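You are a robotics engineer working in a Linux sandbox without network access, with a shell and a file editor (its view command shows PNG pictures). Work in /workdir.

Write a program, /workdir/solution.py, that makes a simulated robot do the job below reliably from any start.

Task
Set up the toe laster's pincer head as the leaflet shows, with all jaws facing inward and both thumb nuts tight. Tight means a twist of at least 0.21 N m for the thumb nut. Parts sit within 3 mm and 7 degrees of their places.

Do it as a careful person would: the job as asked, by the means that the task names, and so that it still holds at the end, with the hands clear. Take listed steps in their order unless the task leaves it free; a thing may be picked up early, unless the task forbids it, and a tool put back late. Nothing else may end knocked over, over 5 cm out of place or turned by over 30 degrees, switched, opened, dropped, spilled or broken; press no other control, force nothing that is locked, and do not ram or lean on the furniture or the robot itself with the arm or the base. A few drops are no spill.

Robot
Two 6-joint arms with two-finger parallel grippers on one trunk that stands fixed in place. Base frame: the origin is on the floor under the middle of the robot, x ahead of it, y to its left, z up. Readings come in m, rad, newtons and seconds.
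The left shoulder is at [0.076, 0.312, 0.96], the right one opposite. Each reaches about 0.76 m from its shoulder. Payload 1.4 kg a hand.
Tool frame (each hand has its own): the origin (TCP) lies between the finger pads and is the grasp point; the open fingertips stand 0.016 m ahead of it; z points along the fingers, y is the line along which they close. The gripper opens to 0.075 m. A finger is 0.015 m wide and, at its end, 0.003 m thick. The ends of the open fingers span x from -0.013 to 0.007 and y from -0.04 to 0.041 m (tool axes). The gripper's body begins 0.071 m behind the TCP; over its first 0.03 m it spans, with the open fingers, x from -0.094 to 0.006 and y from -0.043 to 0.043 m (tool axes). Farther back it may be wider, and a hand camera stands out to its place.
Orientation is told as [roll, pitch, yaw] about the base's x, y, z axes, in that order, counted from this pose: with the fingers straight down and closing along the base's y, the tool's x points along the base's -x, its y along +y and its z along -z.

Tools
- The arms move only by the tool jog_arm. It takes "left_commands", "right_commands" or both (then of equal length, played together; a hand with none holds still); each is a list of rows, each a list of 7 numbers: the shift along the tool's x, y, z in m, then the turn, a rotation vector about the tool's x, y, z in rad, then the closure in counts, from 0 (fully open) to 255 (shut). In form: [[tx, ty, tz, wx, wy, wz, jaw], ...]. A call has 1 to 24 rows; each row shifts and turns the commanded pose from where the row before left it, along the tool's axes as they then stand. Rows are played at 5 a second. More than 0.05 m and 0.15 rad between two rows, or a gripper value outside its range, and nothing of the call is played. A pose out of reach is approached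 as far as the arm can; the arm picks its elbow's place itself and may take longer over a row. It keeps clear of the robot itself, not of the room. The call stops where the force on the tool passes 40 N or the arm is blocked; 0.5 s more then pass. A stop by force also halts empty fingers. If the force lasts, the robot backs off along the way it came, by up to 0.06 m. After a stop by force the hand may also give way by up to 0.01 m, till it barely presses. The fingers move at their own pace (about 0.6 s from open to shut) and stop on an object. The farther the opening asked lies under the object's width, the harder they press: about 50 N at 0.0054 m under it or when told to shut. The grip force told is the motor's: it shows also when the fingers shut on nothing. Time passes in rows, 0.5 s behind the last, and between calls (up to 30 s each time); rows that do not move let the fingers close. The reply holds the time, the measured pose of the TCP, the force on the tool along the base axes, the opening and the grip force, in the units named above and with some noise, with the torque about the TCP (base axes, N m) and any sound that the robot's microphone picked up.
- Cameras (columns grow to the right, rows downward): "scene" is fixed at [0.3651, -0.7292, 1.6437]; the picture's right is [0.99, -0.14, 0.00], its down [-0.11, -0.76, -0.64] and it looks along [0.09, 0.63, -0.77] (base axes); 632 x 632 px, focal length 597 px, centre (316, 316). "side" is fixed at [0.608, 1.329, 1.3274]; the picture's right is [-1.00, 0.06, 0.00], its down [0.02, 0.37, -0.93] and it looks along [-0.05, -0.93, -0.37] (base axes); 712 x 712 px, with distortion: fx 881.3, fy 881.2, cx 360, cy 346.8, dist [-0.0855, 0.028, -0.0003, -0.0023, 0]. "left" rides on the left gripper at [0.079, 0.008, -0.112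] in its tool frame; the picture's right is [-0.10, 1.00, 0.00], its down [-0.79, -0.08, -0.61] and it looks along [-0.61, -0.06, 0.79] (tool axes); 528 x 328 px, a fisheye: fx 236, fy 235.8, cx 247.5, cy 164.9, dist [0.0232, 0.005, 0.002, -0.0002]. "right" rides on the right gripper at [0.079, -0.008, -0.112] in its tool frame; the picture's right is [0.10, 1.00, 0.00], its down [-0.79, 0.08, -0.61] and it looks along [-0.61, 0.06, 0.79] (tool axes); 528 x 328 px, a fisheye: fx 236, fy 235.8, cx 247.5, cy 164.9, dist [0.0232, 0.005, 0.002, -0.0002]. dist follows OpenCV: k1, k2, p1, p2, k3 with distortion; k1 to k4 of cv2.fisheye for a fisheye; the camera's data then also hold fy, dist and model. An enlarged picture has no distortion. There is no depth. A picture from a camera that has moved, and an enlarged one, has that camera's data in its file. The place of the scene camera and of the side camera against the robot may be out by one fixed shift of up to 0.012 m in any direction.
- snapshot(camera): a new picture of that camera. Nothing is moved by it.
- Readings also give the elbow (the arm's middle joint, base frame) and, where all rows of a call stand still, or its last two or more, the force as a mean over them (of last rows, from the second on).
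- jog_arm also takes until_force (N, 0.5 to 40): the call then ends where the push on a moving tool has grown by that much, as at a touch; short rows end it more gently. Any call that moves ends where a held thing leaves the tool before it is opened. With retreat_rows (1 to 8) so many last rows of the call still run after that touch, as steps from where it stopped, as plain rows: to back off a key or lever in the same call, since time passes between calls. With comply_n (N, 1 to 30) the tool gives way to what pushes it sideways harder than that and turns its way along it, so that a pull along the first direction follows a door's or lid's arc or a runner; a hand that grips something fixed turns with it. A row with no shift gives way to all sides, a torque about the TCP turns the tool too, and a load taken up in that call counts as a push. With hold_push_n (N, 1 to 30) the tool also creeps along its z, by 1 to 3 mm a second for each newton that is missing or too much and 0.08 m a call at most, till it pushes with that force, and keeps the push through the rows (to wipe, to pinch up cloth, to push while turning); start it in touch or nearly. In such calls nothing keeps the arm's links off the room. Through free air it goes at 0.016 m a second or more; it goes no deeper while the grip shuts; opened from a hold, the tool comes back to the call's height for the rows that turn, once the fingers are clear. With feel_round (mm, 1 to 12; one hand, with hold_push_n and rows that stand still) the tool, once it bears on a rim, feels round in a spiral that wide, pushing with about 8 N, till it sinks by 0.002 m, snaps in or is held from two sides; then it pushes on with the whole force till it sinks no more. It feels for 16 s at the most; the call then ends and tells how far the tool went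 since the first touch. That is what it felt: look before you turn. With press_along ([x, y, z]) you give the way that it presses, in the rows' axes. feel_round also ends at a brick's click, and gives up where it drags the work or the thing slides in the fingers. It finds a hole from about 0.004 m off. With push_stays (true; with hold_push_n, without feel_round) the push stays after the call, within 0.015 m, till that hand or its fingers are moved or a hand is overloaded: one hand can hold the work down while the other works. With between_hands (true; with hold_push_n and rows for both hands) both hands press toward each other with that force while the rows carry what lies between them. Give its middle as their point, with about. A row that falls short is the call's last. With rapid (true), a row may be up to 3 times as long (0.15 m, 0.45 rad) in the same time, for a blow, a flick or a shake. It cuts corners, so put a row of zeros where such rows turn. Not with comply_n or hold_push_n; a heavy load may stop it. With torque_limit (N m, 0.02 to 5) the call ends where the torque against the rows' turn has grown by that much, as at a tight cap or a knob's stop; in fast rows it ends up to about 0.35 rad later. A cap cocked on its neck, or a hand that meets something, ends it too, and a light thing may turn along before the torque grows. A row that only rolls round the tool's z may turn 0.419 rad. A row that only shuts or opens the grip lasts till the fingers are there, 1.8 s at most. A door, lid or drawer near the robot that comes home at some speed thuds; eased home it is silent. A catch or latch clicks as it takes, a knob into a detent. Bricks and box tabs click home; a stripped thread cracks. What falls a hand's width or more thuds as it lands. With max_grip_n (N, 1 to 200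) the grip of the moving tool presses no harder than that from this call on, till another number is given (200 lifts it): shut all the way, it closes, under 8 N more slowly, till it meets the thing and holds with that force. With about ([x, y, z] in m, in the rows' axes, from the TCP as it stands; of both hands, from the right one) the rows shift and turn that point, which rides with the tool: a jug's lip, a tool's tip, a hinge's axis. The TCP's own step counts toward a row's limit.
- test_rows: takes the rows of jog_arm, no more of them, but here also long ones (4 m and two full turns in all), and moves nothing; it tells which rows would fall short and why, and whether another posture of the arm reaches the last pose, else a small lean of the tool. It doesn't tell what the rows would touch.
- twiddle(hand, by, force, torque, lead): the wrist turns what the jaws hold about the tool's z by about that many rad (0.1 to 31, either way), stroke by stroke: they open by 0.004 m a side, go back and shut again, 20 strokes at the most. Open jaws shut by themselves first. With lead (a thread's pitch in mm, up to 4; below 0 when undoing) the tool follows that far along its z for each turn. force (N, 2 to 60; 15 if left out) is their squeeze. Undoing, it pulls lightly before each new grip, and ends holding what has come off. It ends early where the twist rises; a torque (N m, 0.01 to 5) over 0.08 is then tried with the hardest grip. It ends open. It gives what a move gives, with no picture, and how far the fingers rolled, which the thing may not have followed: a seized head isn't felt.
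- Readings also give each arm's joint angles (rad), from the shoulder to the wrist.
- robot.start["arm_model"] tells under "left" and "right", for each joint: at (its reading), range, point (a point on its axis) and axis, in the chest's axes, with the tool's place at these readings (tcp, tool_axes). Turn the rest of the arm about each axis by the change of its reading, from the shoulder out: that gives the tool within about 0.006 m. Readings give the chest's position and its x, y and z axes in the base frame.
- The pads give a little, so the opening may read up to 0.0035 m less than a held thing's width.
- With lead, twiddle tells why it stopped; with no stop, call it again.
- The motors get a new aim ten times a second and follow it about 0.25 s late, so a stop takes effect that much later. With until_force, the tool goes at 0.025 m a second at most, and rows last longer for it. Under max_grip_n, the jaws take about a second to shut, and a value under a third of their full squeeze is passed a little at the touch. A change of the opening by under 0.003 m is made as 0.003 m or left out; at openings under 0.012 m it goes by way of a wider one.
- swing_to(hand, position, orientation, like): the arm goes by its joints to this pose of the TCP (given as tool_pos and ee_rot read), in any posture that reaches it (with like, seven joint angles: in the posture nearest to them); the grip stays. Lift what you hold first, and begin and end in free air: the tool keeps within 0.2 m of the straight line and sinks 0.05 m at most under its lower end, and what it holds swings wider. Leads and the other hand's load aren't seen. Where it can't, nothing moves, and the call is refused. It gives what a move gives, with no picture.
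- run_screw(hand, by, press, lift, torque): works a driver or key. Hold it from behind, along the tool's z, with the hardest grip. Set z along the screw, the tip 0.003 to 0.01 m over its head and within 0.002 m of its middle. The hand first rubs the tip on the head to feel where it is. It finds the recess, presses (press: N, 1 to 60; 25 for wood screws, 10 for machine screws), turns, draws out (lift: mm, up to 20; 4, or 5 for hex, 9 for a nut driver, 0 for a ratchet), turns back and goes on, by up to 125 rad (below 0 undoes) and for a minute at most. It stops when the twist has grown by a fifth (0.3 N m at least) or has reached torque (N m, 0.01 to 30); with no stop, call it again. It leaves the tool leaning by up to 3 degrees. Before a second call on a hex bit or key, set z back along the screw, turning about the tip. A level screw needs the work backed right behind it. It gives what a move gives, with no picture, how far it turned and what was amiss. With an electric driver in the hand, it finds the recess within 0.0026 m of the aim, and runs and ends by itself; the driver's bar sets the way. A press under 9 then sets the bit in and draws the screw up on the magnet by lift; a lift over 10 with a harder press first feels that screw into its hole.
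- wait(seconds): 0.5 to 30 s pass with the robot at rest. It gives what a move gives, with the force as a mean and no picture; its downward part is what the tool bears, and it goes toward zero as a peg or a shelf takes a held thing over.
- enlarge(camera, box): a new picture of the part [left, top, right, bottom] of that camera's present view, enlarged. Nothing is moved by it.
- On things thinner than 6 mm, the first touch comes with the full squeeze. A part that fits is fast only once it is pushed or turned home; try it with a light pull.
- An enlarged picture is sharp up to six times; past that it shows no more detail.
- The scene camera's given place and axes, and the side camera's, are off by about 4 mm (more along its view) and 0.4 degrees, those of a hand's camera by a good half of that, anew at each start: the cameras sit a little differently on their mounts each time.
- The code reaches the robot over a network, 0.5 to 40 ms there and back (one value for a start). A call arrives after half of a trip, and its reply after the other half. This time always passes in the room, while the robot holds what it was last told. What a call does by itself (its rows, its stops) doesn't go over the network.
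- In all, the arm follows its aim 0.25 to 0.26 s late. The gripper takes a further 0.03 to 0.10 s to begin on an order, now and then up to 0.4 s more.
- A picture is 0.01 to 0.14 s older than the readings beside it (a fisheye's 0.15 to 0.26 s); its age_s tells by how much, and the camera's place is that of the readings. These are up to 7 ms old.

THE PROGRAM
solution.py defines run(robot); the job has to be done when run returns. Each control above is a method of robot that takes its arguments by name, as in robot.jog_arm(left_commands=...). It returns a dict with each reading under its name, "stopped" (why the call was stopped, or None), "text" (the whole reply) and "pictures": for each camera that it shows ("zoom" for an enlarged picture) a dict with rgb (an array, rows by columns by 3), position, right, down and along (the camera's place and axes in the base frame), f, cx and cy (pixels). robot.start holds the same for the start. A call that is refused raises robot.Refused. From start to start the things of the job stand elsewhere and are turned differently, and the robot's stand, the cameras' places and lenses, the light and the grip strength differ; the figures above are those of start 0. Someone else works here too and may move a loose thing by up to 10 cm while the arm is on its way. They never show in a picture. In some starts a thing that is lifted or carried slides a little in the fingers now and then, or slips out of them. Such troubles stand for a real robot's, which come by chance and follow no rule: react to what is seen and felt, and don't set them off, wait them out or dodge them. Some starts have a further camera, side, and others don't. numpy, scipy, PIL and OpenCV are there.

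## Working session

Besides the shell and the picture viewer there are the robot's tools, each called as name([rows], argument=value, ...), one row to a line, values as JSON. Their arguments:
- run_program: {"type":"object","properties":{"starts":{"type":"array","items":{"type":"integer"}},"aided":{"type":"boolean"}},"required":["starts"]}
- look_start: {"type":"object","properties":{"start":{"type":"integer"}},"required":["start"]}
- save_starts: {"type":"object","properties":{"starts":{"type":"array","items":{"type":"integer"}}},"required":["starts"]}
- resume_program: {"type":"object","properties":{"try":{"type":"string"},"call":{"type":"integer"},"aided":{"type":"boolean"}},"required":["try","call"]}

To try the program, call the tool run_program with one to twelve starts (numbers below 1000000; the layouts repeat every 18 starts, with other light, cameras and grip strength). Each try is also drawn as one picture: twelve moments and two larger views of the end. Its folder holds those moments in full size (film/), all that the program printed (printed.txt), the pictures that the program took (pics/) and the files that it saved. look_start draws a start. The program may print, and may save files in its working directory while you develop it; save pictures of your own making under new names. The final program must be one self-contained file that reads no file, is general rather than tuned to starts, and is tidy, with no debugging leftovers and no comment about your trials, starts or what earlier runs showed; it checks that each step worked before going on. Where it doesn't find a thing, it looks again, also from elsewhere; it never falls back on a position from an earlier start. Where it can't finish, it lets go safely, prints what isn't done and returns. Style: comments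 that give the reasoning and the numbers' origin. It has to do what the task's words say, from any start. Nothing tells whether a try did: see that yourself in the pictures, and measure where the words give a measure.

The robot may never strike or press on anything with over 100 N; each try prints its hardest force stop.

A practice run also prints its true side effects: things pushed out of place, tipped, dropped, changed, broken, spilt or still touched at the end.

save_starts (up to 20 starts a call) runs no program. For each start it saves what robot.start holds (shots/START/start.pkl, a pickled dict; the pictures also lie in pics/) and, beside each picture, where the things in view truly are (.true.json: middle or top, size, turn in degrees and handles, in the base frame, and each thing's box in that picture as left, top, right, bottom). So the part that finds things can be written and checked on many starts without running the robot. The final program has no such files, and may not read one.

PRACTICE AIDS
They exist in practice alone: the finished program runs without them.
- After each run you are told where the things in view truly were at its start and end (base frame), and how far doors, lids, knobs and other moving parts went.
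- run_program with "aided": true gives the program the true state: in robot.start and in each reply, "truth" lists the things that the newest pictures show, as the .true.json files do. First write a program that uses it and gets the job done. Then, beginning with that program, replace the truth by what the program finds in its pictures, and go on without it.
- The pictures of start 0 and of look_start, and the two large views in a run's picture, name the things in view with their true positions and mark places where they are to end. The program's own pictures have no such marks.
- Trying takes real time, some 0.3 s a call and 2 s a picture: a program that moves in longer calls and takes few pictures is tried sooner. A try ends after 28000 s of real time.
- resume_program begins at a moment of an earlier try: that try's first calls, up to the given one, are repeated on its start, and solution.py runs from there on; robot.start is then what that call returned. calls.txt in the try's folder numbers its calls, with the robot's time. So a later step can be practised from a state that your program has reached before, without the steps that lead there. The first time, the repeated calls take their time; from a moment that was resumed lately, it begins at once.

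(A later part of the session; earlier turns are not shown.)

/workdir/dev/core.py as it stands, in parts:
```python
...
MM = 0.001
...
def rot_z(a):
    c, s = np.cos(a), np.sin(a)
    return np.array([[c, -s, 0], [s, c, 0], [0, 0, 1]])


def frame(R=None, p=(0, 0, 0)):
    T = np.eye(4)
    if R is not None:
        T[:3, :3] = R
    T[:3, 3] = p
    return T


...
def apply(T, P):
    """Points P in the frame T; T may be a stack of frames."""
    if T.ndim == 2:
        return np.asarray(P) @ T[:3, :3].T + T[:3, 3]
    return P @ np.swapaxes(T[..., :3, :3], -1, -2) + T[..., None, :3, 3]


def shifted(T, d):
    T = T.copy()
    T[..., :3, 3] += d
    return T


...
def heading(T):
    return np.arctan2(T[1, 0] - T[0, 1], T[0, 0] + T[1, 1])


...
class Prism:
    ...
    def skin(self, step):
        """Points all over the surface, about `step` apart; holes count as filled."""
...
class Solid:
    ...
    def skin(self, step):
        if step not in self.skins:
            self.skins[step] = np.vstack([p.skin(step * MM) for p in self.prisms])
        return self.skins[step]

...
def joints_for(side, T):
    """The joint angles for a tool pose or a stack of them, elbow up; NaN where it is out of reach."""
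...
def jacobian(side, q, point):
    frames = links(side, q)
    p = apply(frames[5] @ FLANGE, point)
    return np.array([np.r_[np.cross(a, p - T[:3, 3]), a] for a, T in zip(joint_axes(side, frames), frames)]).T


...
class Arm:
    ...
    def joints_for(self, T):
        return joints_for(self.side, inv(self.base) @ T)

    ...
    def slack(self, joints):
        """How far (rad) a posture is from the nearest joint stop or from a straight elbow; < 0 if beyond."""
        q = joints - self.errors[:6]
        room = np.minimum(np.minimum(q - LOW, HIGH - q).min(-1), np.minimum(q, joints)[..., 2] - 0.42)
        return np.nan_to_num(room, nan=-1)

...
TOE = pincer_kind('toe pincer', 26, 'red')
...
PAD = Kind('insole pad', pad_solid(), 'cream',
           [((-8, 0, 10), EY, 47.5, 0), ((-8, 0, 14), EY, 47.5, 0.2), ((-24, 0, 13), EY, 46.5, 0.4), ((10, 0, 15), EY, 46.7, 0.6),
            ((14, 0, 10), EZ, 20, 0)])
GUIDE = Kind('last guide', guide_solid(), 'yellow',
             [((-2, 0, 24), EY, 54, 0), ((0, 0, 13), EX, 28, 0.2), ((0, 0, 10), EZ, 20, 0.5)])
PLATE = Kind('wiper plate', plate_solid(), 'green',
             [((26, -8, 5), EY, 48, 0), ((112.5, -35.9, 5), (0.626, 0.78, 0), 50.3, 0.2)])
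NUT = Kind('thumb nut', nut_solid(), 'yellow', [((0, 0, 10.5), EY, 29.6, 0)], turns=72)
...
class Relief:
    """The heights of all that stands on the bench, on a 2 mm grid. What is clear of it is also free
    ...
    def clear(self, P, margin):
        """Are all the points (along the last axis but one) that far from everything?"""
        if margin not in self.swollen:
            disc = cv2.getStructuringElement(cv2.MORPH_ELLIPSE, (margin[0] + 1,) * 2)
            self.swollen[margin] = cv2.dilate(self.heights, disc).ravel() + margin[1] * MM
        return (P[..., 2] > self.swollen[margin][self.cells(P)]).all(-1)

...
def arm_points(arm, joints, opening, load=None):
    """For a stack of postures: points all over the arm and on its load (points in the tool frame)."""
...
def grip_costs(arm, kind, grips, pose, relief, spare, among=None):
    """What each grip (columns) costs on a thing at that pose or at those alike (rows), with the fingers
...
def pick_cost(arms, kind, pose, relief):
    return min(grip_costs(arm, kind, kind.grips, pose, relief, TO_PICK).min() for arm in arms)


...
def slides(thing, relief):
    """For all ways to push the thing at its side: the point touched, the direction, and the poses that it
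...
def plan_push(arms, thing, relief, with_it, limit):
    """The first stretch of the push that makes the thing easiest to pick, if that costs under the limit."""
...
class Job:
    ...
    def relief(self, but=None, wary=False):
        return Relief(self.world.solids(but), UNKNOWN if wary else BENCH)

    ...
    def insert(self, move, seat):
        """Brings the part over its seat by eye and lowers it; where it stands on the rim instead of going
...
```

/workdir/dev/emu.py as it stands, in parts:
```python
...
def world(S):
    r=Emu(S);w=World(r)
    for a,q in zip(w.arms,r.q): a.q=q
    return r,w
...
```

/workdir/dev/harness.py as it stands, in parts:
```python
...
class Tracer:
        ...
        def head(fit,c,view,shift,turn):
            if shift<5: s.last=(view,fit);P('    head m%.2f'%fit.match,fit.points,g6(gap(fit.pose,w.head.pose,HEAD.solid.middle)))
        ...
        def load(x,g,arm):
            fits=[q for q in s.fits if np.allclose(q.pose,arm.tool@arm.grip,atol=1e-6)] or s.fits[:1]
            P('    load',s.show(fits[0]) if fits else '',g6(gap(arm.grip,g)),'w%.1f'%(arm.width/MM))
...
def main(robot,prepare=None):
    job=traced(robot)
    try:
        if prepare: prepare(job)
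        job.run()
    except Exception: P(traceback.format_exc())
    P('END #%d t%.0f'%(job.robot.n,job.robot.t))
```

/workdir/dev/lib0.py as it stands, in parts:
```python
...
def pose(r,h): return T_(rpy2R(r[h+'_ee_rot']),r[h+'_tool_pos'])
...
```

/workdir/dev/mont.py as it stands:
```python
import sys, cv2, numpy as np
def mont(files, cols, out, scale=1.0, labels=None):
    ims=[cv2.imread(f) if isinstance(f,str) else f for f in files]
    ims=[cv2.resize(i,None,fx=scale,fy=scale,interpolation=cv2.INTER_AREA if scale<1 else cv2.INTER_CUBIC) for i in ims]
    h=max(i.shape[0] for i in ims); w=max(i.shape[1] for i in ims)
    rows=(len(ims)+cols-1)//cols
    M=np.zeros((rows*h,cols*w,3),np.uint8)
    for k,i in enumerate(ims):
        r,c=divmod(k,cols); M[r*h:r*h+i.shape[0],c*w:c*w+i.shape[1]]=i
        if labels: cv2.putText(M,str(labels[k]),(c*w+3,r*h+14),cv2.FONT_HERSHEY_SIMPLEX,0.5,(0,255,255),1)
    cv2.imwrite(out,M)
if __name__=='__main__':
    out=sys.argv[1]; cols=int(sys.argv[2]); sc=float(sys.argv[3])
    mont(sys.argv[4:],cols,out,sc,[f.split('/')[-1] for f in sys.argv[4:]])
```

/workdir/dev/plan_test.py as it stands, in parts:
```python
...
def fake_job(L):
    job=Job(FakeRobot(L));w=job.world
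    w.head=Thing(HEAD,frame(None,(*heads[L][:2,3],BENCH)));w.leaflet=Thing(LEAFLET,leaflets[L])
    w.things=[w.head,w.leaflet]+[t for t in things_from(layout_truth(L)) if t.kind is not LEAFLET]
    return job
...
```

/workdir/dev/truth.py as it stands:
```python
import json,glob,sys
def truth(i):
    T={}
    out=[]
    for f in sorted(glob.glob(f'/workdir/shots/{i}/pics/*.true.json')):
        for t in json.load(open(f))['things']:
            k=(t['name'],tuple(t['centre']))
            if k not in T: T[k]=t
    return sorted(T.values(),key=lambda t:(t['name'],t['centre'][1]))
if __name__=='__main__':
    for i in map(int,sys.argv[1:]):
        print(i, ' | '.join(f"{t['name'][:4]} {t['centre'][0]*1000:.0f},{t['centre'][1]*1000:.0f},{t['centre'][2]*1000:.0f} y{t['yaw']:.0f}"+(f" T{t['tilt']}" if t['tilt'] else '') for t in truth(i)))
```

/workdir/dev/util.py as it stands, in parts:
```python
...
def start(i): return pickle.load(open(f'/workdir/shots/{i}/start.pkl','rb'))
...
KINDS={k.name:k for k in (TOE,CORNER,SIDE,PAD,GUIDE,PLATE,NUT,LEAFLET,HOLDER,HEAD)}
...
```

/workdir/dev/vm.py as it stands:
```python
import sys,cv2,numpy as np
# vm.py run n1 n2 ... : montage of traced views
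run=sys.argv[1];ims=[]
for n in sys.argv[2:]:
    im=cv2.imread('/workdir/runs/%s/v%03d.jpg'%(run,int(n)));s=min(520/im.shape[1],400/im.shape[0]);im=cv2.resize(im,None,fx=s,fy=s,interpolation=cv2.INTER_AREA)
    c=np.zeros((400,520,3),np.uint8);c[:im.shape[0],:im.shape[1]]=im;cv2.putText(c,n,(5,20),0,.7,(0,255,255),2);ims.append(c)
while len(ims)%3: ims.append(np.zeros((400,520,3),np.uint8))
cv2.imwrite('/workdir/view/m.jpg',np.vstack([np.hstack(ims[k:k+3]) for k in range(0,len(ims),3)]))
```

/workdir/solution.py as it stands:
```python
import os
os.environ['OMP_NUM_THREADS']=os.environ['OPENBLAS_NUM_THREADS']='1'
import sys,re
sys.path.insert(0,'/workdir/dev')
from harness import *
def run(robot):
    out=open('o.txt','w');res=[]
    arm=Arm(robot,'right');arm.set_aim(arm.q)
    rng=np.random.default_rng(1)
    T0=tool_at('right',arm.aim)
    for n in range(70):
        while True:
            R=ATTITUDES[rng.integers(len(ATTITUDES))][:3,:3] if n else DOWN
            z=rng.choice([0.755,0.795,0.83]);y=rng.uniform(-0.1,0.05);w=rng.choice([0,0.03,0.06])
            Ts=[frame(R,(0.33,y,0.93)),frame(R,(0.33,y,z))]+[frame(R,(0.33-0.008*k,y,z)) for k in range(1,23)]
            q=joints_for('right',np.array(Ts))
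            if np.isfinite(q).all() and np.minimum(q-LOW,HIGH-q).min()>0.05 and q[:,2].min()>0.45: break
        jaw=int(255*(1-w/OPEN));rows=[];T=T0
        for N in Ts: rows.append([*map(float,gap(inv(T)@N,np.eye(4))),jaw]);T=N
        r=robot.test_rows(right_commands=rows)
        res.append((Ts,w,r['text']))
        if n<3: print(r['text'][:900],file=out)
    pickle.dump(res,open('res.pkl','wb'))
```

```bash
cd /workdir; python3 dev/vm.py 040_start125 99 101 103 105 107 109; for r in 040_start118; do n=$(grep -n 'left held cost 1.2 tilt 49' runs/$r/o.txt | cut -d: -f1); tail -n +$n runs/$r/o.txt | grep -v -E 'head m' | head -36 | cut -c1-110 | tr '\n' '|' | sed 's/  */ /g'; echo; done; r=040_start108; n=$(grep -n 'left held cost 0.7 tilt 40' runs/$r/o.txt | cut -d: -f1); tail -n +$n runs/$r/o.txt | grep -v -E 'head m' | head -22 | cut -c1-110 | tr '\n' '|' | sed 's/  */ /g'
```

```text
 way wiper plate left held cost 1.2 tilt 49>49 w50 seat #772 t1083 r1261| load v135 s0.57 m0.66 f0.52 n212 [-2.5 0.9 0.1 0.6 1.3 0.1] w50.6| v136| line 1 [9.0 -6.3 9.5 -1.6 -2.7 -0.2] F [2 -0 -2]| settle 0 [4.9 -3.3 6.2 -0.6 -1.5 -0.1] F [-1 1 -3]| load v137 s0.35 m0.40 f0.53 n209 [-0.3 0.9 -2.4 0.2 1.9 0.4] w50.6| v138| line 1 [7.4 -4.2 8.0 -1.3 -2.3 -0.1] F [2 -1 -2]| settle 0 [9.2 -4.8 6.1 -1.4 -2.4 0.0] F [-2 1 -2]| sink 0.1 [-0.6 0.1 -0.1 0.2 0.4 -0.1] F [1 -0 0]| load v139 s0.46 m0.57 f0.69 n66 [-1.1 5.6 -20.6 0.2 6.2 0.3] w50.6| v140| line 1 [3.0 -1.8 6.4 -0.6 -1.0 0.0] F [-0 -0 -4]| load v141 s0.78 m0.92 f0.88 n83 [-11.9 -3.1 17.7 0.1 0.7 0.0] w50.6| v142| line 1 [5.3 -2.3 8.4 -0.8 -1.8 0.1] F [2 -0 -3]| settle 0 [1.7 -1.1 -1.4 -0.2 -0.0 0.0] F [1 -2 -3]| load v143 s0.79 m0.90 f0.78 n106 [-4.9 0.7 -0.8 0.5 3.4 1.0] w50.6| v144| settle 0 [3.4 -1.9 3.1 -0.6 -1.0 -0.0] F [-1 -0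 -2]| sink 0.5 [-0.5 0.1 -0.5 0.1 0.3 0.0] F [0 -0 0]| load v145 s0.17 m0.58 f-0.18 n86 [1.0 -0.1 0.2 0.2 1.1 -0.3] w50.6| v146| line 1 [0.4 -0.3 -2.6 -0.0 -0.0 -0.0] F [-1 0 2]| line 1 [-3.0 -1.4 -2.7 0.4 0.4 -0.2] F [1 0 -1]| inspect wiper plate v147 s0.34 m0.36 f0.73 n267 [-0.0 0.1 5.4 1.0 0.0 -2.0] #842 t1156 r1341|Setback: the wiper plate does not sit in its place.| scan right v148 #853 t1174 r1370 missing ['wiper plate']| scan scene v149 #857 t1194 r1385 missing ['wiper plate']| scan left v150 #860 t1200 r1392 missing []| + wiper plate [502 12 847]y0T8 v151 s0.82 m0.86 f0.90 n316| way wiper plate right [502 12 847]y0T8 cost 1.6 tilt 33>40 w48 seat #860 t1200 r1393| sight wiper plate v152 s0.81 m0.85 f0.90 n272 [-1.5 -1.9 0.6 0.7 -0.8 0.2]| line 1 [-0.0 -2.6 1.9 0.2 -0.2 -0.4] F [2 1 0]| line 1 [2.2 1.5 0.2 0.2 -0.3 0.0] F [-1 -1 1]| settle 1 [0.2 0.2 -0.1 0.1 0.0 0.1] F [1 1 0]|
 way wiper plate left held cost 0.7 tilt 40>40 w48 seat #621 t896 r1043| load v115 s0.78 m0.83 f0.63 n207 [-0.1 -0.1 0.2 -0.1 -0.3 -0.5] w47.9| v116| line 1 [6.7 -2.2 3.5 -0.9 -1.5 0.3] F [-2 0 -1]| settle 0 [3.5 -2.0 3.5 -0.9 -0.6 0.1] F [-2 1 -2]| load v117 s0.78 m0.83 f0.77 n208 [-0.1 -0.0 -0.4 -0.0 0.6 -0.1] w47.9| v118| settle 0 [1.7 -0.6 5.3 -0.0 -0.3 0.2] F [1 -1 -3]| sink 1.7 [1.3 -0.7 -1.7 0.0 -0.2 0.2] F [-3 2 2]| load v119 s0.78 m0.84 f0.61 n199 [-0.1 0.0 0.0 -0.0 0.2 0.0] w47.8| v120| line 1 [0.4 -0.3 -8.9 -0.0 -0.0 -0.0] F [-1 -1 4]| line 1 [-2.2 0.6 1.1 0.1 0.4 0.0] F [2 -0 0]| inspect wiper plate v121 s0.69 m0.72 f0.88 n282 [-0.5 -0.1 3.0 1.2 2.2 -0.5] #659 t936 r1085|Setback: the wiper plate does not sit in its place.| way wiper plate right [557 66 834]y0 cost 4.3 tilt 49>50 w48 seat #668 t945 r1097| sight wiper plate v122 s0.82 m0.86 f0.74 n285 [-1.8 0.4 -1.6 1.7 1.7 -0.6]|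 line 1 [0.6 0.8 0.1 0.3 0.2 0.0] F [-2 -2 0]| line 1 [1.1 -0.3 0.4 0.3 0.1 0.0] F [-2 -2 -0]| settle 1 [0.0 0.3 -0.6 0.3 0.6 0.3] F [-1 -0 -1]| line 1 [4.4 3.3 17.6 0.9 -1.7 -0.2] F [1 1 -4]| load v123 s0.75 m0.82 f0.65 n147 [4.4 -1.9 -1.0 -0.3 15.7 0.5] w47.8|
```

View /workdir/view/m.jpg

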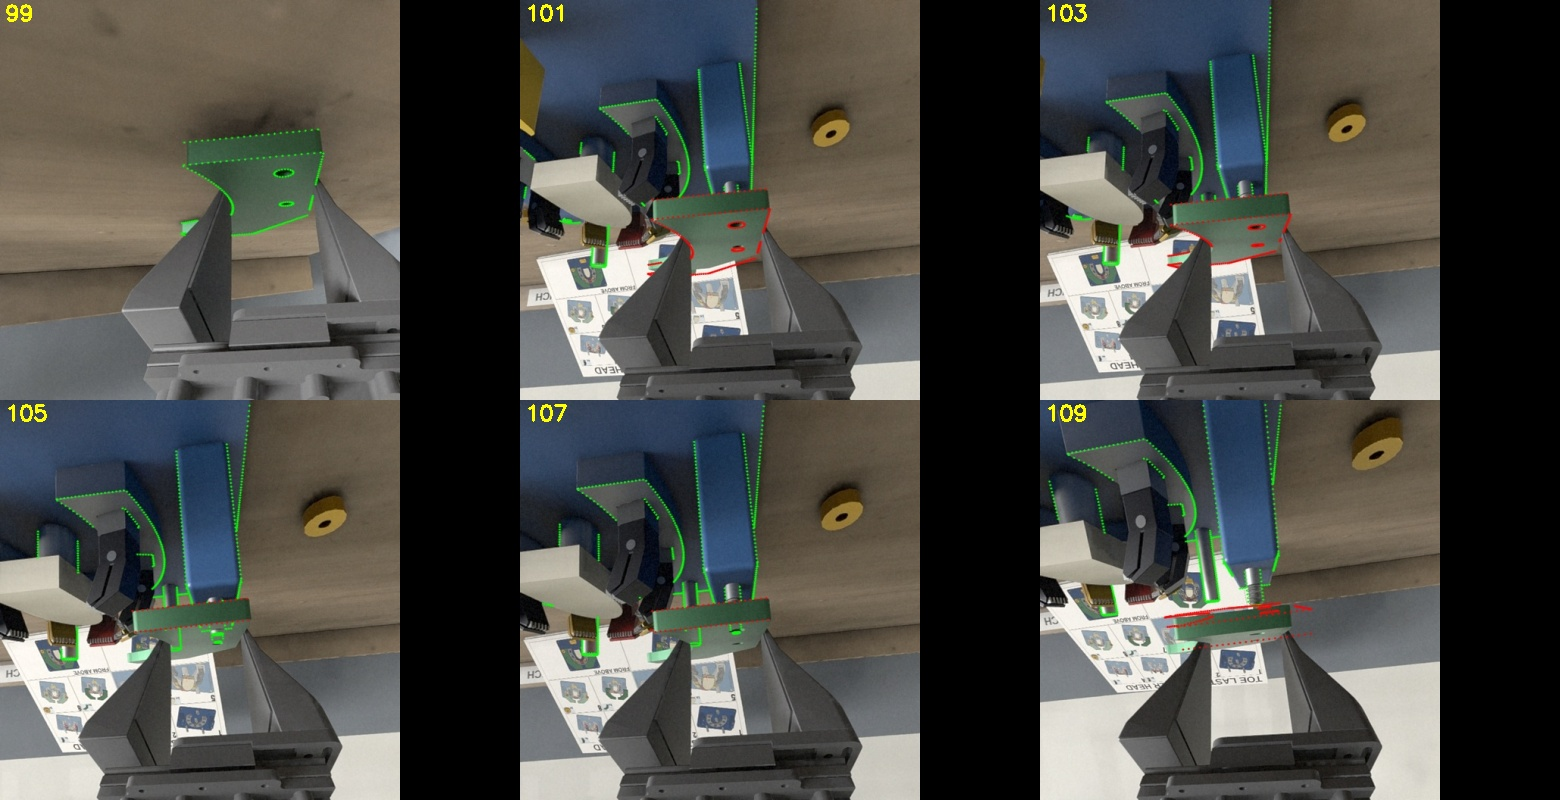

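```bash
cd /workdir; cat src/c_vision.py
```

```text
# ================================================================ pictures

class View:
    """An undistorted picture, and the camera's pose in the base frame (z along the view)."""

    def __init__(self, picture, pose=None):
        self.rgb = picture['rgb']
        self.f = picture['f']
        self.centre = np.array([picture['cx'], picture['cy']]) - 0.5    # pixel 0 spans 0 to 1
        self.size = np.array(self.rgb.shape[1::-1])
        self.pose = told_pose(picture) if pose is None else pose
        self.soft = cv2.GaussianBlur(self.rgb.astype(np.float32), (0, 0), 0.9)
        self.maps, self.paints = {}, {}

    def project(self, P):
        C = apply(inv(self.pose), P)
        return C[..., :2] / np.maximum(C[..., 2:], 0.01) * self.f + self.centre

    def within(self, uv, margin=5):
        return (uv > margin).all(-1) & (uv < self.size - 1 - margin).all(-1)

    def scale(self, p):
        """Pixels to the metre at that point."""
        return self.f / max((p - self.pose[:3, 3]) @ self.pose[:3, 2], 0.03)

    def rays(self, uv):
        xy = (np.asarray(uv) - self.centre) / self.f
        return unit(np.concatenate([xy, np.ones(xy.shape[:-1] + (1,))], -1)) @ self.pose[:3, :3].T

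    def on_level(self, uv, z):
        d = self.rays(uv)
        return self.pose[:3, 3] + d * (z - self.pose[2, 3]) / np.minimum(d[..., 2:], -0.05)

    def edge_points(self, solid, T, screens=(), every=1):
        """The solid's edge points that show in this picture, past the screening (solid, pose) pairs:
        their places on the solid, their pixels, the edge's normal there, and whether it is the outline
        of a painted face (the normal then points outward)."""
        eye = self.pose[:3, 3]
        k, P, out = solid.seen_from(apply(inv(T), eye), every)
        W = apply(T, P)
        uv = self.project(W)
        along = self.project(apply(T, P + 0.1 * MM * solid.along[k])) - uv
        # An edge that points at the camera has no direction in the picture.
        ok = self.within(uv) & (norm(along) > 0.025 * MM * self.scale(apply(T, solid.middle)))
        ok[ok] = ~hidden(W[ok] + 0.5 * MM * unit(eye - W[ok]), eye, screens)
        n = unit(along)[:, ::-1] * [-1, 1]
        outward = ((self.project(apply(T, P + 0.1 * MM * out)) - uv) * n).sum(1)
        n[outward < 0] *= -1
        return P[ok], uv[ok], n[ok], (solid.painted[k] & (outward != 0))[ok]

    def steps_across(self, uv, n, reach):
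        """Along each normal, +-reach pixels: how much each pixel looks like an edge, and the edge's place."""
        s = np.arange(-reach - 1, reach + 2, dtype=np.float32)
        line = uv[:, None] + s[:, None] * n[:, None]
        rows = 0
        for aside in (-2, 0, 2):
            X = (line + aside * (n[:, None, ::-1] * [-1, 1])).astype(np.float32)
            rows = rows + cv2.remap(self.soft, X[..., 0], X[..., 1], cv2.INTER_LINEAR, None, cv2.BORDER_REPLICATE) / 3
        rise = (rows[:, 2:] - rows[:, :-2]) / 2
        g = norm(rise)
        a, b, c = g[:, :-2], g[:, 1:-1], g[:, 2:]
        peak = (b > a) & (b >= c)
        place = s[2:-2] + np.where(peak, 0.5 * (a - c) / (a - 2 * b + c - 1e-9), 0)
        # Contrast is told against the brightness, so that it holds in any light; 3 % a pixel is half an edge.
        contrast = peak * norm(rise / (rows[:, 1:-1] + 25))[:, 1:-1]
        leading = contrast / (contrast.max(1, keepdims=True) + 1e-9)
        return contrast ** 2 / (contrast ** 2 + 0.03 ** 2) * (0.5 + 0.5 * leading), place

    def silhouette(self, solid, T, painted_only=False):
        mask = np.zeros(self.size[::-1], np.uint8)
        for prism in solid.prisms:
            if prism.painted or not painted_only:
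                uv = np.round(self.project(apply(T, prism.corners)).clip(-5000, 5000)).astype(np.int32)
                if prism.convex:
                    cv2.fillConvexPoly(mask, cv2.convexHull(uv), 1)
                    continue
                low, high = np.split(uv, 2)
                for face in [low, high, *np.stack([low, high, np.roll(high, 1, 0), np.roll(low, 1, 0)], 1)]:
                    cv2.fillPoly(mask, [face], 1)
        return mask > 0

    def edge_maps(self, shrink):
        """Eight shrunken pictures of how much each pixel looks like an edge, one for each direction."""
        if shrink not in self.maps:
            small = cv2.resize(np.log(self.soft + 25), None, fx=1 / shrink, fy=1 / shrink, interpolation=cv2.INTER_AREA)
            gx, gy = cv2.Sobel(small, cv2.CV_32F, 1, 0) / 8, cv2.Sobel(small, cv2.CV_32F, 0, 1) / 8
            g = np.array([norm(gx * np.cos(a) + gy * np.sin(a)) for a in np.arange(8) * np.pi / 8], np.float32)
            g = np.maximum(g - np.roll(g, 4, 0), 0) ** 2
            self.maps[shrink] = np.array([cv2.GaussianBlur(e, (0, 0), 0.8) for e in g / (g + 0.05 ** 2)])
        return self.maps[shrink]


def hidden(P, eye, screens):
    """Which of the points the (solid, pose) pairs hide from the eye."""
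    hit = np.zeros(len(P), bool)
    for solid, T in screens:
        back = inv(T)
        hit[~hit] = solid.blocks(apply(back, P[~hit]), apply(back, eye))
    return hit


def told_pose(picture):
    u, _, v = np.linalg.svd(np.array([picture['right'], picture['down'], picture['along']]).T)
    return frame(u @ v, picture['position'])


def box_around(u, v, half, lens):
    """The box to enlarge, or None if its middle is not in the picture."""
    h, w = lens['rgb'].shape[:2]
    half = max(half, 28)    # more than some six times enlarged, a picture shows no more
    if 0 < u < w and 0 < v < h:
        return [int(max(u - half, 0)), int(max(v - half, 0)), int(min(u + half, w)), int(min(v + half, h))]
    return None


class Fit:
    """A pose found in pictures. match: the share of the shape's edges that the pictures bear out.
    weight: the information that they gave on (shift, turn) about the solid's middle, in base axes."""

    def __init__(self, pose, match=0.0, points=0, weight=None):
        self.pose, self.match, self.points, self.weight = pose, match, points, weight
        self.kind, self.score, self.fill = None, 0.0, 0.0


def leeway(shift, turn, axes=np.eye(3), lever=np.zeros(3)):
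    """The information in 'within so many mm along, and degrees about, these axes', where the turn is
    about a point that lies at `lever` from the solid's middle."""
    J = np.block([[axes.T, axes.T @ np.cross(lever, np.eye(3))], [np.zeros((3, 3)), axes.T]])
    return J.T / np.r_[np.multiply(shift, MM * np.ones(3)), np.multiply(turn, DEG * np.ones(3))] ** 2 @ J


def refine(views, solid, T, prior, screens=(), reach=2.0, anchor=None):
    """Draws the pose T onto the edges in the pictures, from up to `reach` mm away. The prior holds it
    to the anchor (T itself if none)."""
    anchor = T if anchor is None else anchor
    fit = Fit(T)
    for share in (1, 0.6, 0.3, 0):
        found = []
        for view in views:
            P, uv, n, _ = view.edge_points(solid, T, screens)
            if len(P):
                px = int(np.clip(share * reach * MM * view.scale(apply(T, solid.middle)), 4, 30))
                found.append((view, P, uv, n, px, *view.steps_across(uv, n, px)))
        if sum(len(f[1]) for f in found) < 12:
            return Fit(T)
        for narrow in (2, 2.5, 3, 4):
            middle = apply(T, solid.middle)
            H, b, match = np.zeros((6, 6)), np.zeros(6), []
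            for view, P, uv, n, px, strength, place in found:
                W = apply(T, P)
                now = ((view.project(W) - uv) * n).sum(1)
                sigma = max(px / narrow, 1.2)
                vote = strength * np.exp(-0.5 * ((place - now[:, None]) / sigma) ** 2)
                best = np.arange(len(P)), vote.argmax(1)
                w = vote[best] / (vote.sum(1) + 0.15) * strength[best]
                C = apply(inv(view.pose), W)
                g = (np.c_[n, -(n * C[:, :2] / C[:, 2:]).sum(1)] * view.f / C[:, 2:]) @ view.pose[:3, :3].T
                J = np.c_[g, np.cross(W - middle, g)]
                # Points along one edge err together: about eight of them count as one measurement.
                Jw = J.T * w / sigma ** 2 / 8
                H += Jw @ J
                b += Jw @ (place[best] - now)
                match.append(vote[best])
            T = nudged(T, np.linalg.solve(H + prior, b + prior @ gap(anchor, T, solid.middle)), middle)
        # A straight line in the picture fits the long sides of anything, so the edges of the direction
        # that fares worst count as much again as a third of all.
        match, normals = np.concatenate(match), np.vstack([f[3] for f in found])
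        facing = (normals @ arc(1, 1, 0, 0.75 * np.pi, 4).T) ** 4 + 0.02
        fit = Fit(T, 0.75 * match.mean() + 0.25 * (match @ facing / facing.sum(0)).min(), len(match), H)
    return fit


def search(view, solid, poses, reach, paint=None, screens=(), keep=4, on_level=True):
    """Slides each pose over the picture by up to `reach` mm, and gives the best few where they fit best.
    paint: a picture of how much each pixel has the solid's colour."""
    scale = view.scale(apply(poses[0], solid.middle))
    shrink = int(np.clip(round(max(solid.radius, reach * MM) * scale / 40), 1, 6))
    r = int(reach * MM * scale / shrink) + 1
    maps = view.edge_maps(shrink)
    if paint is not None:
        # The outline of a painted face also counts where the colour ends in its direction.
        small = cv2.GaussianBlur(cv2.resize(paint, maps.shape[:0:-1], interpolation=cv2.INTER_AREA), (0, 0), 1)
        gx, gy = cv2.Sobel(small, cv2.CV_32F, 1, 0) / 3, cv2.Sobel(small, cv2.CV_32F, 0, 1) / 3
        ends = [-gx * np.cos(a) - gy * np.sin(a) for a in np.arange(16) * np.pi / 8]
        maps = np.concatenate([maps, 0.5 * np.tile(maps, (2, 1, 1)) + np.array(ends, np.float32)])
    windows = sliding_window_view(np.pad(maps, ((0, 0), (r + 1, r + 1), (r + 1, r + 1)), constant_values=0.1),
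                                  (2 * r + 1, 2 * r + 1), (1, 2))
    ranked = []
    for T in poses:
        _, uv, n, painted = view.edge_points(solid, T, screens, max(1, len(solid.P) // 400))
        if len(uv) < 10:
            continue
        way = np.round(np.arctan2(n[:, 1], n[:, 0]) * 8 / np.pi).astype(int)
        layer = np.where(painted & (paint is not None), 8 + way % 16, way % 8)
        x, y = np.round((uv + 0.5) / shrink - 0.5).astype(int).T + 1
        # The few extra points in the count keep a shape of which little shows from winning by luck.
        score = windows[layer, y, x].sum(0) / (len(x) + 10)
        dy, dx = np.unravel_index(score.argmax(), score.shape)
        middle = apply(T, solid.middle)
        to = view.project(middle) + shrink * np.array([dx - r, dy - r])
        if on_level:
            T = shifted(T, view.on_level(to, middle[2]) - middle)
        else:
            eye = view.pose[:3, 3]
            turn = swing_onto(middle - eye, view.rays(to))
            T = frame(turn, eye - turn @ eye) @ T
        ranked.append((score.max(), T))
    return [T for _, T in sorted(ranked, key=lambda e: -e[0])[:keep]]
```

```bash
cd /workdir/dev; ls probe*.py; cat probe_nut*.py 2>/dev/null | head -30; cat ed.py; grep -n -E '^def |^class |    def ' ../src/a_geom.py
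```

```text
probe_full.py
probe_trunk.py
def sub(p,old,new):
    p='/workdir/src/'+p if '/' not in p else p
    s=open(p).read();assert s.count(old)>=1,(p,old);open(p,'w').write(s.replace(old,new))
def cut(p,a,b,new):
    """replace from the start of a up to (not including) b; b None = end of file"""
    p='/workdir/src/'+p if '/' not in p else p
    s=open(p).read();i=s.index(a);j=len(s) if b is None else s.index(b,i+1);open(p,'w').write(s[:i]+new+s[j:])
24:def rot(vector):
28:def rot_z(a):
33:def frame(R=None, p=(0, 0, 0)):
41:def level(x, y, z, turn=0.0):
46:def inv(T):
50:def apply(T, P):
57:def shifted(T, d):
63:def nudged(T, x, about=None):
70:def gap(A, B, point=(0, 0, 0)):
75:def norm(v):
79:def unit(v):
83:def heading(T):
87:def swing_onto(a, b):
98:def box_ring(w, d, at=(0, 0), turn=0.0, corner=0.0):
107:def span(x0, x1, y0, y1):
111:def arc(a, b, start, end, n, at=(0, 0)):
116:def circle(d, at=(0, 0), n=20):
120:def strung(A, B, step):
128:class Prism:
135:    def __init__(self, outline, z0, z1, painted=True, holes=(), pose=None, taper=None, fillet=0.0, hide=''):
136:        def oriented(ring, sign):
155:    def lifted(ring, z):
158:    def edges(self):
175:    def skin(self, step):
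187:    def blocks(self, P, eye):
209:def inside(Q, a, b):
217:class Solid:
221:    def __init__(self, prisms, step=1.5, bevel=0.0):
235:    def skin(self, step):
240:    def blocks(self, P, eye):
250:    def seen_from(self, eye, every=1):
```

```bash
cd /workdir/dev; cat > probe_part.py <<'EOF'
import os
os.environ['OMP_NUM_THREADS']=os.environ['OPENBLAS_NUM_THREADS']='1'
import sys
sys.path.insert(0,'/workdir/dev')
from harness import *
SEATS=[7,8,9,10]
def run(robot):
    data=[]
    def prepare(job):
        fill=job.fill;seats=job.world.seats
        job.fill=lambda seat:(fill(seat) or True) if seats.index(seat) in SEATS else True
        job.foresee=lambda seat:None
        for arm in job.arms:
            for name in ('play','set_aim'):
                def fn(*a,o=getattr(arm,name),arm=arm,name=name,**k):
                    q0=arm.q;x=o(*a,**k)
                    data.append((arm.side,name,x,arm.aim.copy(),arm.q.copy(),q0,np.r_[arm.reply[arm.side+'_force'],arm.reply[arm.side+'_torque']],arm.load and arm.load.kind.name,arm.grip,arm.lag.copy(),k.get('rest',1)))
                    return x
                setattr(arm,name,fn)
    main(robot,prepare)
    pickle.dump(data,open('moves.pkl','wb'))
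EOF
cp probe_part.py ../solution.py
```

```text
(no output)
```

run_program(starts=[13,4], aided=true)

```text
start 13: the program ran to its end; ended at 343 s after 261 calls; force stops 0; side effects: none; picture: runs/042_start13/film.png
truly, at the start (base frame, m): toe pincer middle [0.598, -0.357, 0.749], turned 158.0 degrees; corner pincer middle [0.241, 0.312, 0.777], turned 106.0 degrees; corner pincer middle [0.217, -0.132, 0.777], turned 172.0 degrees; side pincer middle [0.258, 0.205, 0.783], turned -110.0 degrees; side pincer middle [0.272, -0.279, 0.783], turned -76.0 degrees; side pincer middle [0.225, 0.119, 0.783], turned -110.0 degrees; side pincer middle [0.209, 0.076, 0.783], turned -110.0 degrees; insole pad middle [0.422, 0.131, 0.75], turned -67.0 degrees; last guide middle [0.539, -0.208, 0.759], turned 25.0 degrees; wiper plate middle [0.538, 0.289, 0.745], turned 50.0 degrees; wiper plate middle [0.507, -0.39, 0.745], turned 119.0 degrees; thumb nut middle [0.245, -0.053, 0.748], turned -55.0 degrees; thumb nut middle [0.417, -0.209, 0.748], turned 11.0 degrees; pincer holder middle [0.238, 0.139, 0.75], turned -110.0 degrees; pincer holder middle [0.29, -0.331, 0.75], turned -76.0 degrees
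truly, at the end (base frame, m): toe pincer middle [0.598, -0.357, 0.749], turned 158.0 degrees; corner pincer middle [0.241, 0.312, 0.777], turned 106.0 degrees; corner pincer middle [0.217, -0.132, 0.777], turned 172.0 degrees; side pincer middle [0.258, 0.205, 0.783], turned -110.0 degrees; side pincer middle [0.272, -0.279, 0.783], turned -76.0 degrees; side pincer middle [0.225, 0.119, 0.783], turned -110.0 degrees; side pincer middle [0.209, 0.076, 0.783], turned -110.0 degrees; insole pad middle [0.385, -0.05, 0.8], turned -90.0 degrees; last guide middle [0.29, -0.05, 0.799], turned -90.0 degrees; wiper plate middle [0.415, 0.02, 0.833], turned -90.0 degrees; wiper plate middle [0.415, -0.121, 0.833], turned 90.0 degrees; thumb nut middle [0.245, -0.053, 0.748], turned -55.0 degrees; thumb nut middle [0.417, -0.209, 0.748], turned 11.0 degrees; pincer holder middle [0.29, -0.331, 0.75], turned -76.0 degrees

start 4: the program ran to its end; ended at 293 s after 230 calls; force stops 0; side effects: none; picture: runs/042_start4/film.png
truly, at the start (base frame, m): toe pincer middle [0.243, -0.545, 0.777], turned 136.0 degrees; corner pincer middle [0.264, 0.114, 0.777], turned -132.0 degrees; corner pincer middle [0.213, -0.148, 0.777], turned 88.0 degrees; side pincer middle [0.336, 0.26, 0.783], turned -90.0 degrees; side pincer middle [0.256, -0.339, 0.783], turned -81.0 degrees; side pincer middle [0.337, 0.168, 0.783], turned -90.0 degrees; side pincer middle [0.337, 0.122, 0.783], turned -90.0 degrees; insole pad middle [0.418, 0.012, 0.75], turned 116.0 degrees; last guide middle [0.527, -0.331, 0.759], turned 103.0 degrees; wiper plate middle [0.583, 0.152, 0.745], turned -135.0 degrees; wiper plate middle [0.465, -0.502, 0.745], turned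 79.0 degrees; thumb nut middle [0.57, -0.146, 0.748], turned 10.0 degrees; thumb nut middle [0.191, -0.48, 0.748], turned 0.0 degrees; pincer holder middle [0.269, -0.393, 0.75], turned -81.0 degrees; pincer holder middle [0.341, 0.191, 0.75], turned -90.0 degrees
truly, at the end (base frame, m): toe pincer middle [0.243, -0.545, 0.777], turned 136.0 degrees; corner pincer middle [0.264, 0.114, 0.777], turned -132.0 degrees; corner pincer middle [0.213, -0.148, 0.777], turned 88.0 degrees; side pincer middle [0.336, 0.26, 0.783], turned -90.0 degrees; side pincer middle [0.256, -0.339, 0.783], turned -81.0 degrees; side pincer middle [0.337, 0.168, 0.783], turned -90.0 degrees; side pincer middle [0.337, 0.122, 0.783], turned -90.0 degrees; insole pad middle [0.385, -0.15, 0.8], turned -90.0 degrees; last guide middle [0.29, -0.15, 0.799], turned -90.0 degrees; wiper plate middle [0.416, -0.08, 0.833], turned -90.0 degrees; wiper plate middle [0.415, -0.22, 0.833], turned 90.0 degrees; thumb nut middle [0.57, -0.146, 0.748], turned 10.0 degrees; thumb nut middle [0.191, -0.48, 0.748], turned 0.0 degrees; pincer holder middle [0.269, -0.393, 0.75], turned -81.0 degrees
```

```bash
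cd /workdir/dev; cat > an_load.py <<'EOF'
from util import *
for run in sys.argv[1:]:
    D=pickle.load(open(f'/workdir/runs/{run}/moves.pkl','rb'));print(run,len(D))
    rows=[]
    for side,name,ok,aim,q,q0,w,load,grip,lag,rest in D:
        if not ok or not rest: continue
        tau=jacobian(side,q,(0,0,0)).T@w
        unit_tau=np.zeros(6)
        if load:
            c=apply(grip,KINDS[load].solid.skin(2).mean(0));unit_tau=jacobian(side,q,c)[2]
        rows.append((load or '',aim-q,tau,unit_tau,np.sign(q-q0)*(abs(q-q0)>0.003),name))
    lead=np.array([r[1] for r in rows]);tau=np.array([r[2] for r in rows]);U=np.array([r[3] for r in rows]);way=np.array([r[4] for r in rows]);k=np.array([r[0] for r in rows])
    print('kp',np.array([-(tau[:,j]@lead[:,j])/(lead[:,j]@lead[:,j]) for j in range(6)]),'corr',np.array([np.corrcoef(tau[:,j],lead[:,j])[0,1] for j in range(6)]))
    for j in range(6):
        m=way[:,j]!=0
        X=np.c_[way[:,j],np.ones(len(k)),U[:,j]*(k=='wiper plate'),U[:,j]*(k=='insole pad'),U[:,j]*(k=='last guide')][m]
        c=np.linalg.lstsq(X,lead[m,j],rcond=None)[0]
        print(j,'fric,bias (mrad), plate,pad,guide (rad/m)',c[:2]*1000,c[2:],'res %.1f'%(np.std(X@c-lead[m,j])*1000),'Urange',U[k=='wiper plate',j].min().round(2),U[k=='wiper plate',j].max().round(2))
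EOF
python3 an_load.py 042_start13 042_start4; python3 -c "
from util import *
for k in (PLATE,PAD,GUIDE,TOE,NUT): print(k.name,k.solid.skin(2).mean(0)/MM,k.solid.middle/MM)
o=PLATE.solid.prisms[0].corners;o=o[:len(o)//2,:2]/MM;print(cv2.contourArea(o.astype(np.float32)));m=cv2.moments(o.astype(np.float32));print(m['m10']/m['m00'],m['m01']/m['m00'])"
```

```text
042_start13 145
kp [ 9.033 20.475 30.302  1.484  1.001  2.904] corr [-0.119 -0.524 -0.526 -0.095 -0.054 -0.287]
0 fric,bias (mrad), plate,pad,guide (rad/m) [ 3.897 -0.027] [0. 0. 0.] res 2.8 Urange 0.0 0.0
1 fric,bias (mrad), plate,pad,guide (rad/m) [13.71   1.081] [0.032 0.02  0.008] res 8.2 Urange -0.44 -0.37
2 fric,bias (mrad), plate,pad,guide (rad/m) [ 6.425 -1.729] [ 0.023  0.005 -0.005] res 6.6 Urange -0.26 -0.19
3 fric,bias (mrad), plate,pad,guide (rad/m) [ 8.494 -0.969] [ 0.066  0.115 -0.284] res 7.3 Urange -0.02 0.03
4 fric,bias (mrad), plate,pad,guide (rad/m) [6.101 0.273] [0.116 0.128 0.637] res 4.8 Urange -0.02 0.02
5 fric,bias (mrad), plate,pad,guide (rad/m) [ 5.708 -0.188] [-2.376 -1.548  6.23 ] res 3.1 Urange -0.0 0.0
042_start4 132
kp [ 3.195 21.169 24.776  3.596  6.294  1.805] corr [-0.065 -0.547 -0.381 -0.116 -0.451 -0.192]
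0 fric,bias (mrad), plate,pad,guide (rad/m) [ 3.918 -0.8  ] [0. 0. 0.] res 2.8 Urange 0.0 0.0
1 fric,bias (mrad), plate,pad,guide (rad/m) [14.173 -1.418] [ 0.02  -0.007 -0.002] res 9.9 Urange -0.52 -0.34
2 fric,bias (mrad), plate,pad,guide (rad/m) [ 5.104 -0.69 ] [ 0.016 -0.004 -0.002] res 6.7 Urange -0.34 -0.21
3 fric,bias (mrad), plate,pad,guide (rad/m) [ 7.886 -2.395] [ 0.239 -0.04   0.01 ] res 8.0 Urange -0.11 0.02
4 fric,bias (mrad), plate,pad,guide (rad/m) [6.687 0.06 ] [0.276 0.118 0.083] res 4.7 Urange -0.05 0.07
5 fric,bias (mrad), plate,pad,guide (rad/m) [ 5.108 -0.54 ] [0.281 0.167 0.468] res 3.5 Urange -0.0 0.01
wiper plate [ 75.127 -27.893   5.   ] [ 68.25 -41.75   5.  ]
insole pad [ 0.136  0.    11.505] [ 4.  0. 10.]
last guide [-1.033  0.013 18.316] [ 0.  0. 19.]
toe pincer [ 2.414  0.01  40.169] [ 4.45  0.   36.95]
thumb nut [0.013 0.013 9.028] [0. 0. 8.]
10315.498827117415
75.96993555195051 -27.364135187973037
```

```bash
cd /workdir; r=040_start118; head -4 runs/$r/o.txt | cut -c1-120; grep -E 'FILL|way |NO WAY|Setback|PUSH|SHED|STOP|\+ thumb' runs/$r/o.txt | cut -c1-118 | head -42 | tail -40; echo ...; tail -n +687 runs/$r/o.txt | head -12 | cut -c1-120
```

```text
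fixtures [540 -104 740]y0 [787 -149 736]y4 [np.float64(-1.15), np.float64(-1.85)] #2 t0 r2
gauged left 9 [543 -104 740]y0 #25 t40 r37
gauged right 9 [542 -103 740]y0 #48 t89 r82
  scan scene v001 #69 t95 r114 missing []
FILL toe pincer #69 t95 r114
  PUSH insole pad left [671 66 740]y-81 -> [684 71 740]y-57 cost 5.2 tool [630 53 757]y-15T125 #69 t95 r116
  PUSH insole pad left [691 73 739]y-67 -> [712 50 739]y-26 cost 4.8 tool [646 114 759]y-45T135 #85 t142 r150
  way toe pincer right [465 -258 740]y-26 cost 4.2 tilt 0>0 w26 stop [337 53 740]y-40 #97 t170 r175
  way toe pincer right held cost 3.8 tilt 1>1 w26 stop [337 53 740]y-40 #107 t191 r194
  way toe pincer right [337 53 740]y-40 cost 0.8 tilt 30>30 w26 seat #114 t201 r212
  way toe pincer right held cost 0.6 tilt 30>30 w26 seat #125 t220 r229
FILL corner pincer #156 t249 r273
  way corner pincer right [497 -323 740]y-145 cost 4.2 tilt 36>36 w18 seat #156 t249 r275
      STOP#165 jog_arm stopped in row 6 (right hand): the held thing left the tool; the commanded pose is now the meas
Setback: the corner pincer did not come up.
  way corner pincer left [550 185 740]y89 cost 6.7 tilt 10>10 w20 stop [343 -7 740]y-140 #185 t280 r323
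  way corner pincer left held cost 6.3 tilt 10>10 w20 stop [343 -7 740]y-140 #199 t310 r348
  way corner pincer right [344 -7 740]y-140 cost 3.3 tilt 24>24 w18 seat #207 t326 r372
  way corner pincer right held cost 0.5 tilt 22>22 w18 seat #220 t357 r399
      STOP#221 jog_arm stopped in row 6 (right hand): the held thing left the tool; the commanded pose is now the meas
Setback: the right arm was held up.
  way corner pincer right [482 -326 749]y-144T90 cost 13.2 tilt 30>30 w20 stop [314 -164 749]y135T90 #243 t380 r442
  way corner pincer right held cost 12.5 tilt 30>30 w20 stop [314 -164 749]y135T90 #254 t406 r469
  way corner pincer right [313 -165 749]y135T90 cost 9.2 tilt 30>60 w20 stop [484 -330 740]y180 #261 t422 r501
  way corner pincer right held cost 9.8 tilt 27>62 w20 stop [484 -330 740]y180 #272 t441 r520
  way corner pincer right [485 -330 740]y180 cost 4.4 tilt 36>36 w18 seat #282 t457 r545
  way corner pincer right held cost 1.2 tilt 37>36 w18 seat #290 t469 r559
FILL corner pincer #307 t484 r585
  way corner pincer right [367 24 745]y166T77 cost 13.4 tilt 13>0 w20 stop [320 -247 749]y-90T90 #307 t484 r590
  way corner pincer right held cost 11.9 tilt 15>0 w20 stop [320 -247 749]y-90T90 #319 t503 r615
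  way corner pincer left [319 -246 749]y-90T90 cost 8.9 tilt 50>40 w20 stop [343 53 740]y-135 #327 t522 r645
  way corner pincer left held cost 7.7 tilt 51>40 w20 stop [343 53 740]y-135 #340 t547 r667
  way corner pincer right [343 52 740]y-135 cost 4.2 tilt 36>36 w18 seat #349 t561 r686
  way corner pincer right held cost 1.1 tilt 35>35 w18 seat #367 t594 r713
FILL side pincer #398 t620 r751
  way side pincer right [372 -361 746]y-156 cost 1.4 tilt 30>30 w16 seat #398 t620 r752
  way side pincer right held cost 1.2 tilt 28>29 w16 seat #407 t632 r766
FILL side pincer #430 t651 r798
  way side pincer right [371 138 747]y172 cost 3.2 tilt 29>29 w18 seat #430 t651 r799
  way side pincer right held cost 0.3 tilt 28>28 w18 seat #443 t666 r812
FILL side pincer #473 t690 r845
  way side pincer left [392 276 745]y172 cost 3.3 tilt 0>0 w16 stop [343 47 740]y140 #473 t690 r850
  way side pincer left held cost 3.3 tilt 1>0 w16 stop [343 47 740]y140 #485 t713 r871
  way side pincer right [343 46 740]y140 cost 0.3 tilt 10>10 w16 seat #492 t723 r885
...
FILL thumb nut #1238 t1743 r2010
  NO WAY thumb nut #1238 t1743 r2011
Setback: no grip takes the thumb nut to its place.
  scan right v199 #1246 t1762 r2027 missing []
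    + thumb nut [696 -165 740]y-4 v200 s0.63 m0.70 f0.94 n134
  NO WAY thumb nut #1246 t1762 r2028
Setback: no grip takes the thumb nut to its place.
  scan right v201 #1255 t1784 r2048 missing []
    + thumb nut [696 -165 740]y-1 v202 s0.62 m0.67 f0.94 n177
  NO WAY thumb nut #1255 t1784 r2049
Setback: no grip takes the thumb nut to its place.
  scan right v203 #1263 t1805 r2065 missing []
```

```bash
cd /workdir/dev; export OMP_NUM_THREADS=1 OPENBLAS_NUM_THREADS=1; cat > an_nut10.py <<'EOF'
from plan_test import *
job=fake_job(10);w=job.world
print('leaflet',w.leaflet.pose[:3,3],heading(w.leaflet.pose)/DEG,'head',w.head.pose[:3,3])
t=max((t for t in w.things if t.kind is NUT),key=lambda t:t.pose[0,3]);print(t.pose[:3,3])
base=t.pose
for name,rel in (('now',job.relief(t)),('bare',Relief([(w.leaflet.kind.solid,w.leaflet.pose)])),('headonly',Relief([(HEAD.solid,w.head.pose)]))):
  for dx in (0,7):
    t.pose=shifted(base,dx*MM*EX)
    for a in job.arms[1:]:
        c=grip_costs(a,NUT,NUT.grips,t.pose,rel,TO_PICK);k,g=np.unravel_index(c.argmin(),c.shape);T=t.pose@NUT.alike[k]@NUT.grips.poses[g]
        print(name,dx,a.side,np.isfinite(c).sum(),'%.1f'%c.min(),T[:3,2],T[:3,1],a.joints_for(T))
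t.pose=base
m=plan_push(job.arms,t,job.relief(t),job.relief(),9);print(m and (m.cost,m.stroke,m.start[:3,2]))
EOF
python3 an_nut10.py
```

```text
leaflet [ 0.782 -0.147  0.74 ] 3.815357374376599 head [ 0.535 -0.1    0.74 ]
[ 0.69  -0.161  0.74 ]
now 0 right 1 6.6 [ 0.637 -0.089 -0.766] [0.139 0.99  0.   ] [0.265 1.362 0.615 0.518 1.825 0.319]
now 7 right 0 inf [ 0.  0. -1.] [-0.951  0.309  0.   ] [ 0.27     nan    nan    nan  1.568 -0.987]
bare 0 right 88 1.4 [ 0.765 -0.04  -0.643] [0.052 0.999 0.   ] [0.271 1.17  1.131 0.004 1.815 0.214]
bare 7 right 74 1.4 [ 0.76   0.093 -0.643] [-0.122  0.993  0.   ] [ 0.234  1.18   1.117 -0.015  1.655  0.074]
headonly 0 right 1 6.6 [ 0.637 -0.089 -0.766] [0.139 0.99  0.   ] [0.265 1.362 0.615 0.518 1.825 0.319]
headonly 7 right 0 inf [ 0.  0. -1.] [-0.951  0.309  0.   ] [ 0.27     nan    nan    nan  1.568 -0.987]
None
```

```bash
cd /workdir/dev; export OMP_NUM_THREADS=1 OPENBLAS_NUM_THREADS=1; cat > an_nut10.py <<'EOF'
from plan_test import *
job=fake_job(10);w=job.world
t=max((t for t in w.things if t.kind is NUT),key=lambda t:t.pose[0,3])
rel=job.relief(t);base=shifted(t.pose,0.004*EX);t.pose=base
print('pick cost map (rows dx, cols dy)')
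for dx in (-15,0,15,30):
    print(dx,np.array([pick_cost(job.arms[1:],NUT,shifted(base,np.array([dx,dy,0])*MM),rel) for dy in range(-100,101,20)]).round(1))
for c,way,poses in slides(t,rel): print('%.0f:%d'%(np.degrees(np.arctan2(way[1],way[0])),len(poses)),end=' ')
print()
# fingertip poses that are free, on a finer set of attitudes
A=np.array([frame(rot(tilt*DEG*rot_z(az*DEG)@EX)@rot_z(roll*DEG)@DOWN) for tilt in range(30,76,5) for az in range(0,360,10) for roll in range(0,360,15)])
arm=job.arms[1]
for name,att in (('fine',A),('ATT',ATTITUDES)):
  tips=apply(att,np.vstack([FINGER_POINTS,FINGER_POINTS*[1,-1,1]]));low=tips[...,2].min(1);mid=apply(att,[0.016*EZ])[:,0]*[1,1,0]
  for dy in (40,20,0,-20,-40):
    T=shifted(att,base[:3,3]+[0,dy*MM,3*MM]-mid-low[:,None]*EZ);q=arm.joints_for(T);k=np.flatnonzero(arm.slack(q)>0.06);n=len(k)
    k=k[np.concatenate([rel.clear(arm_points(arm,q[s],0),Relief.TIGHT) for s in np.array_split(k,len(k)//300+1)])]
    print(name,dy,n,len(k),sorted(set(np.degrees(np.arccos(-T[k,2,2])).round())))
EOF
python3 an_nut10.py
```

```text
pick cost map (rows dx, cols dy)
-15 [1.2 1.4 1.8 2.7 inf inf inf inf inf 4.9 inf]
0 [1.3 1.3 1.4 1.4 2.8 6.5 inf inf inf inf inf]
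15 [1.5 1.5 1.4 1.5 4.5 inf inf inf inf inf inf]
30 [1.5 1.5 1.5 4.6 inf inf inf inf inf inf inf]
0:3 15:3 30:3 45:4 60:5 75:8 90:7 105:2 120:1 -120:1 -105:8 -90:8 -75:8 -60:7 -45:4 -30:3 -15:3 
fine 40 1124 0 []
fine 20 1184 3 [np.float64(45.0), np.float64(50.0)]
fine 0 1255 16 [np.float64(35.0), np.float64(40.0), np.float64(45.0), np.float64(50.0)]
fine -20 1316 55 [np.float64(30.0), np.float64(35.0), np.float64(40.0), np.float64(45.0), np.float64(50.0), np.float64(55.0)]
fine -40 1358 120 [np.float64(30.0), np.float64(35.0), np.float64(40.0), np.float64(45.0), np.float64(50.0), np.float64(55.0)]
ATT 40 64 0 []
ATT 20 69 1 [np.float64(45.0)]
ATT 0 74 2 [np.float64(35.0), np.float64(45.0)]
ATT -20 76 7 [np.float64(35.0), np.float64(45.0), np.float64(55.0)]
ATT -40 82 16 [np.float64(35.0), np.float64(45.0), np.float64(55.0)]
```

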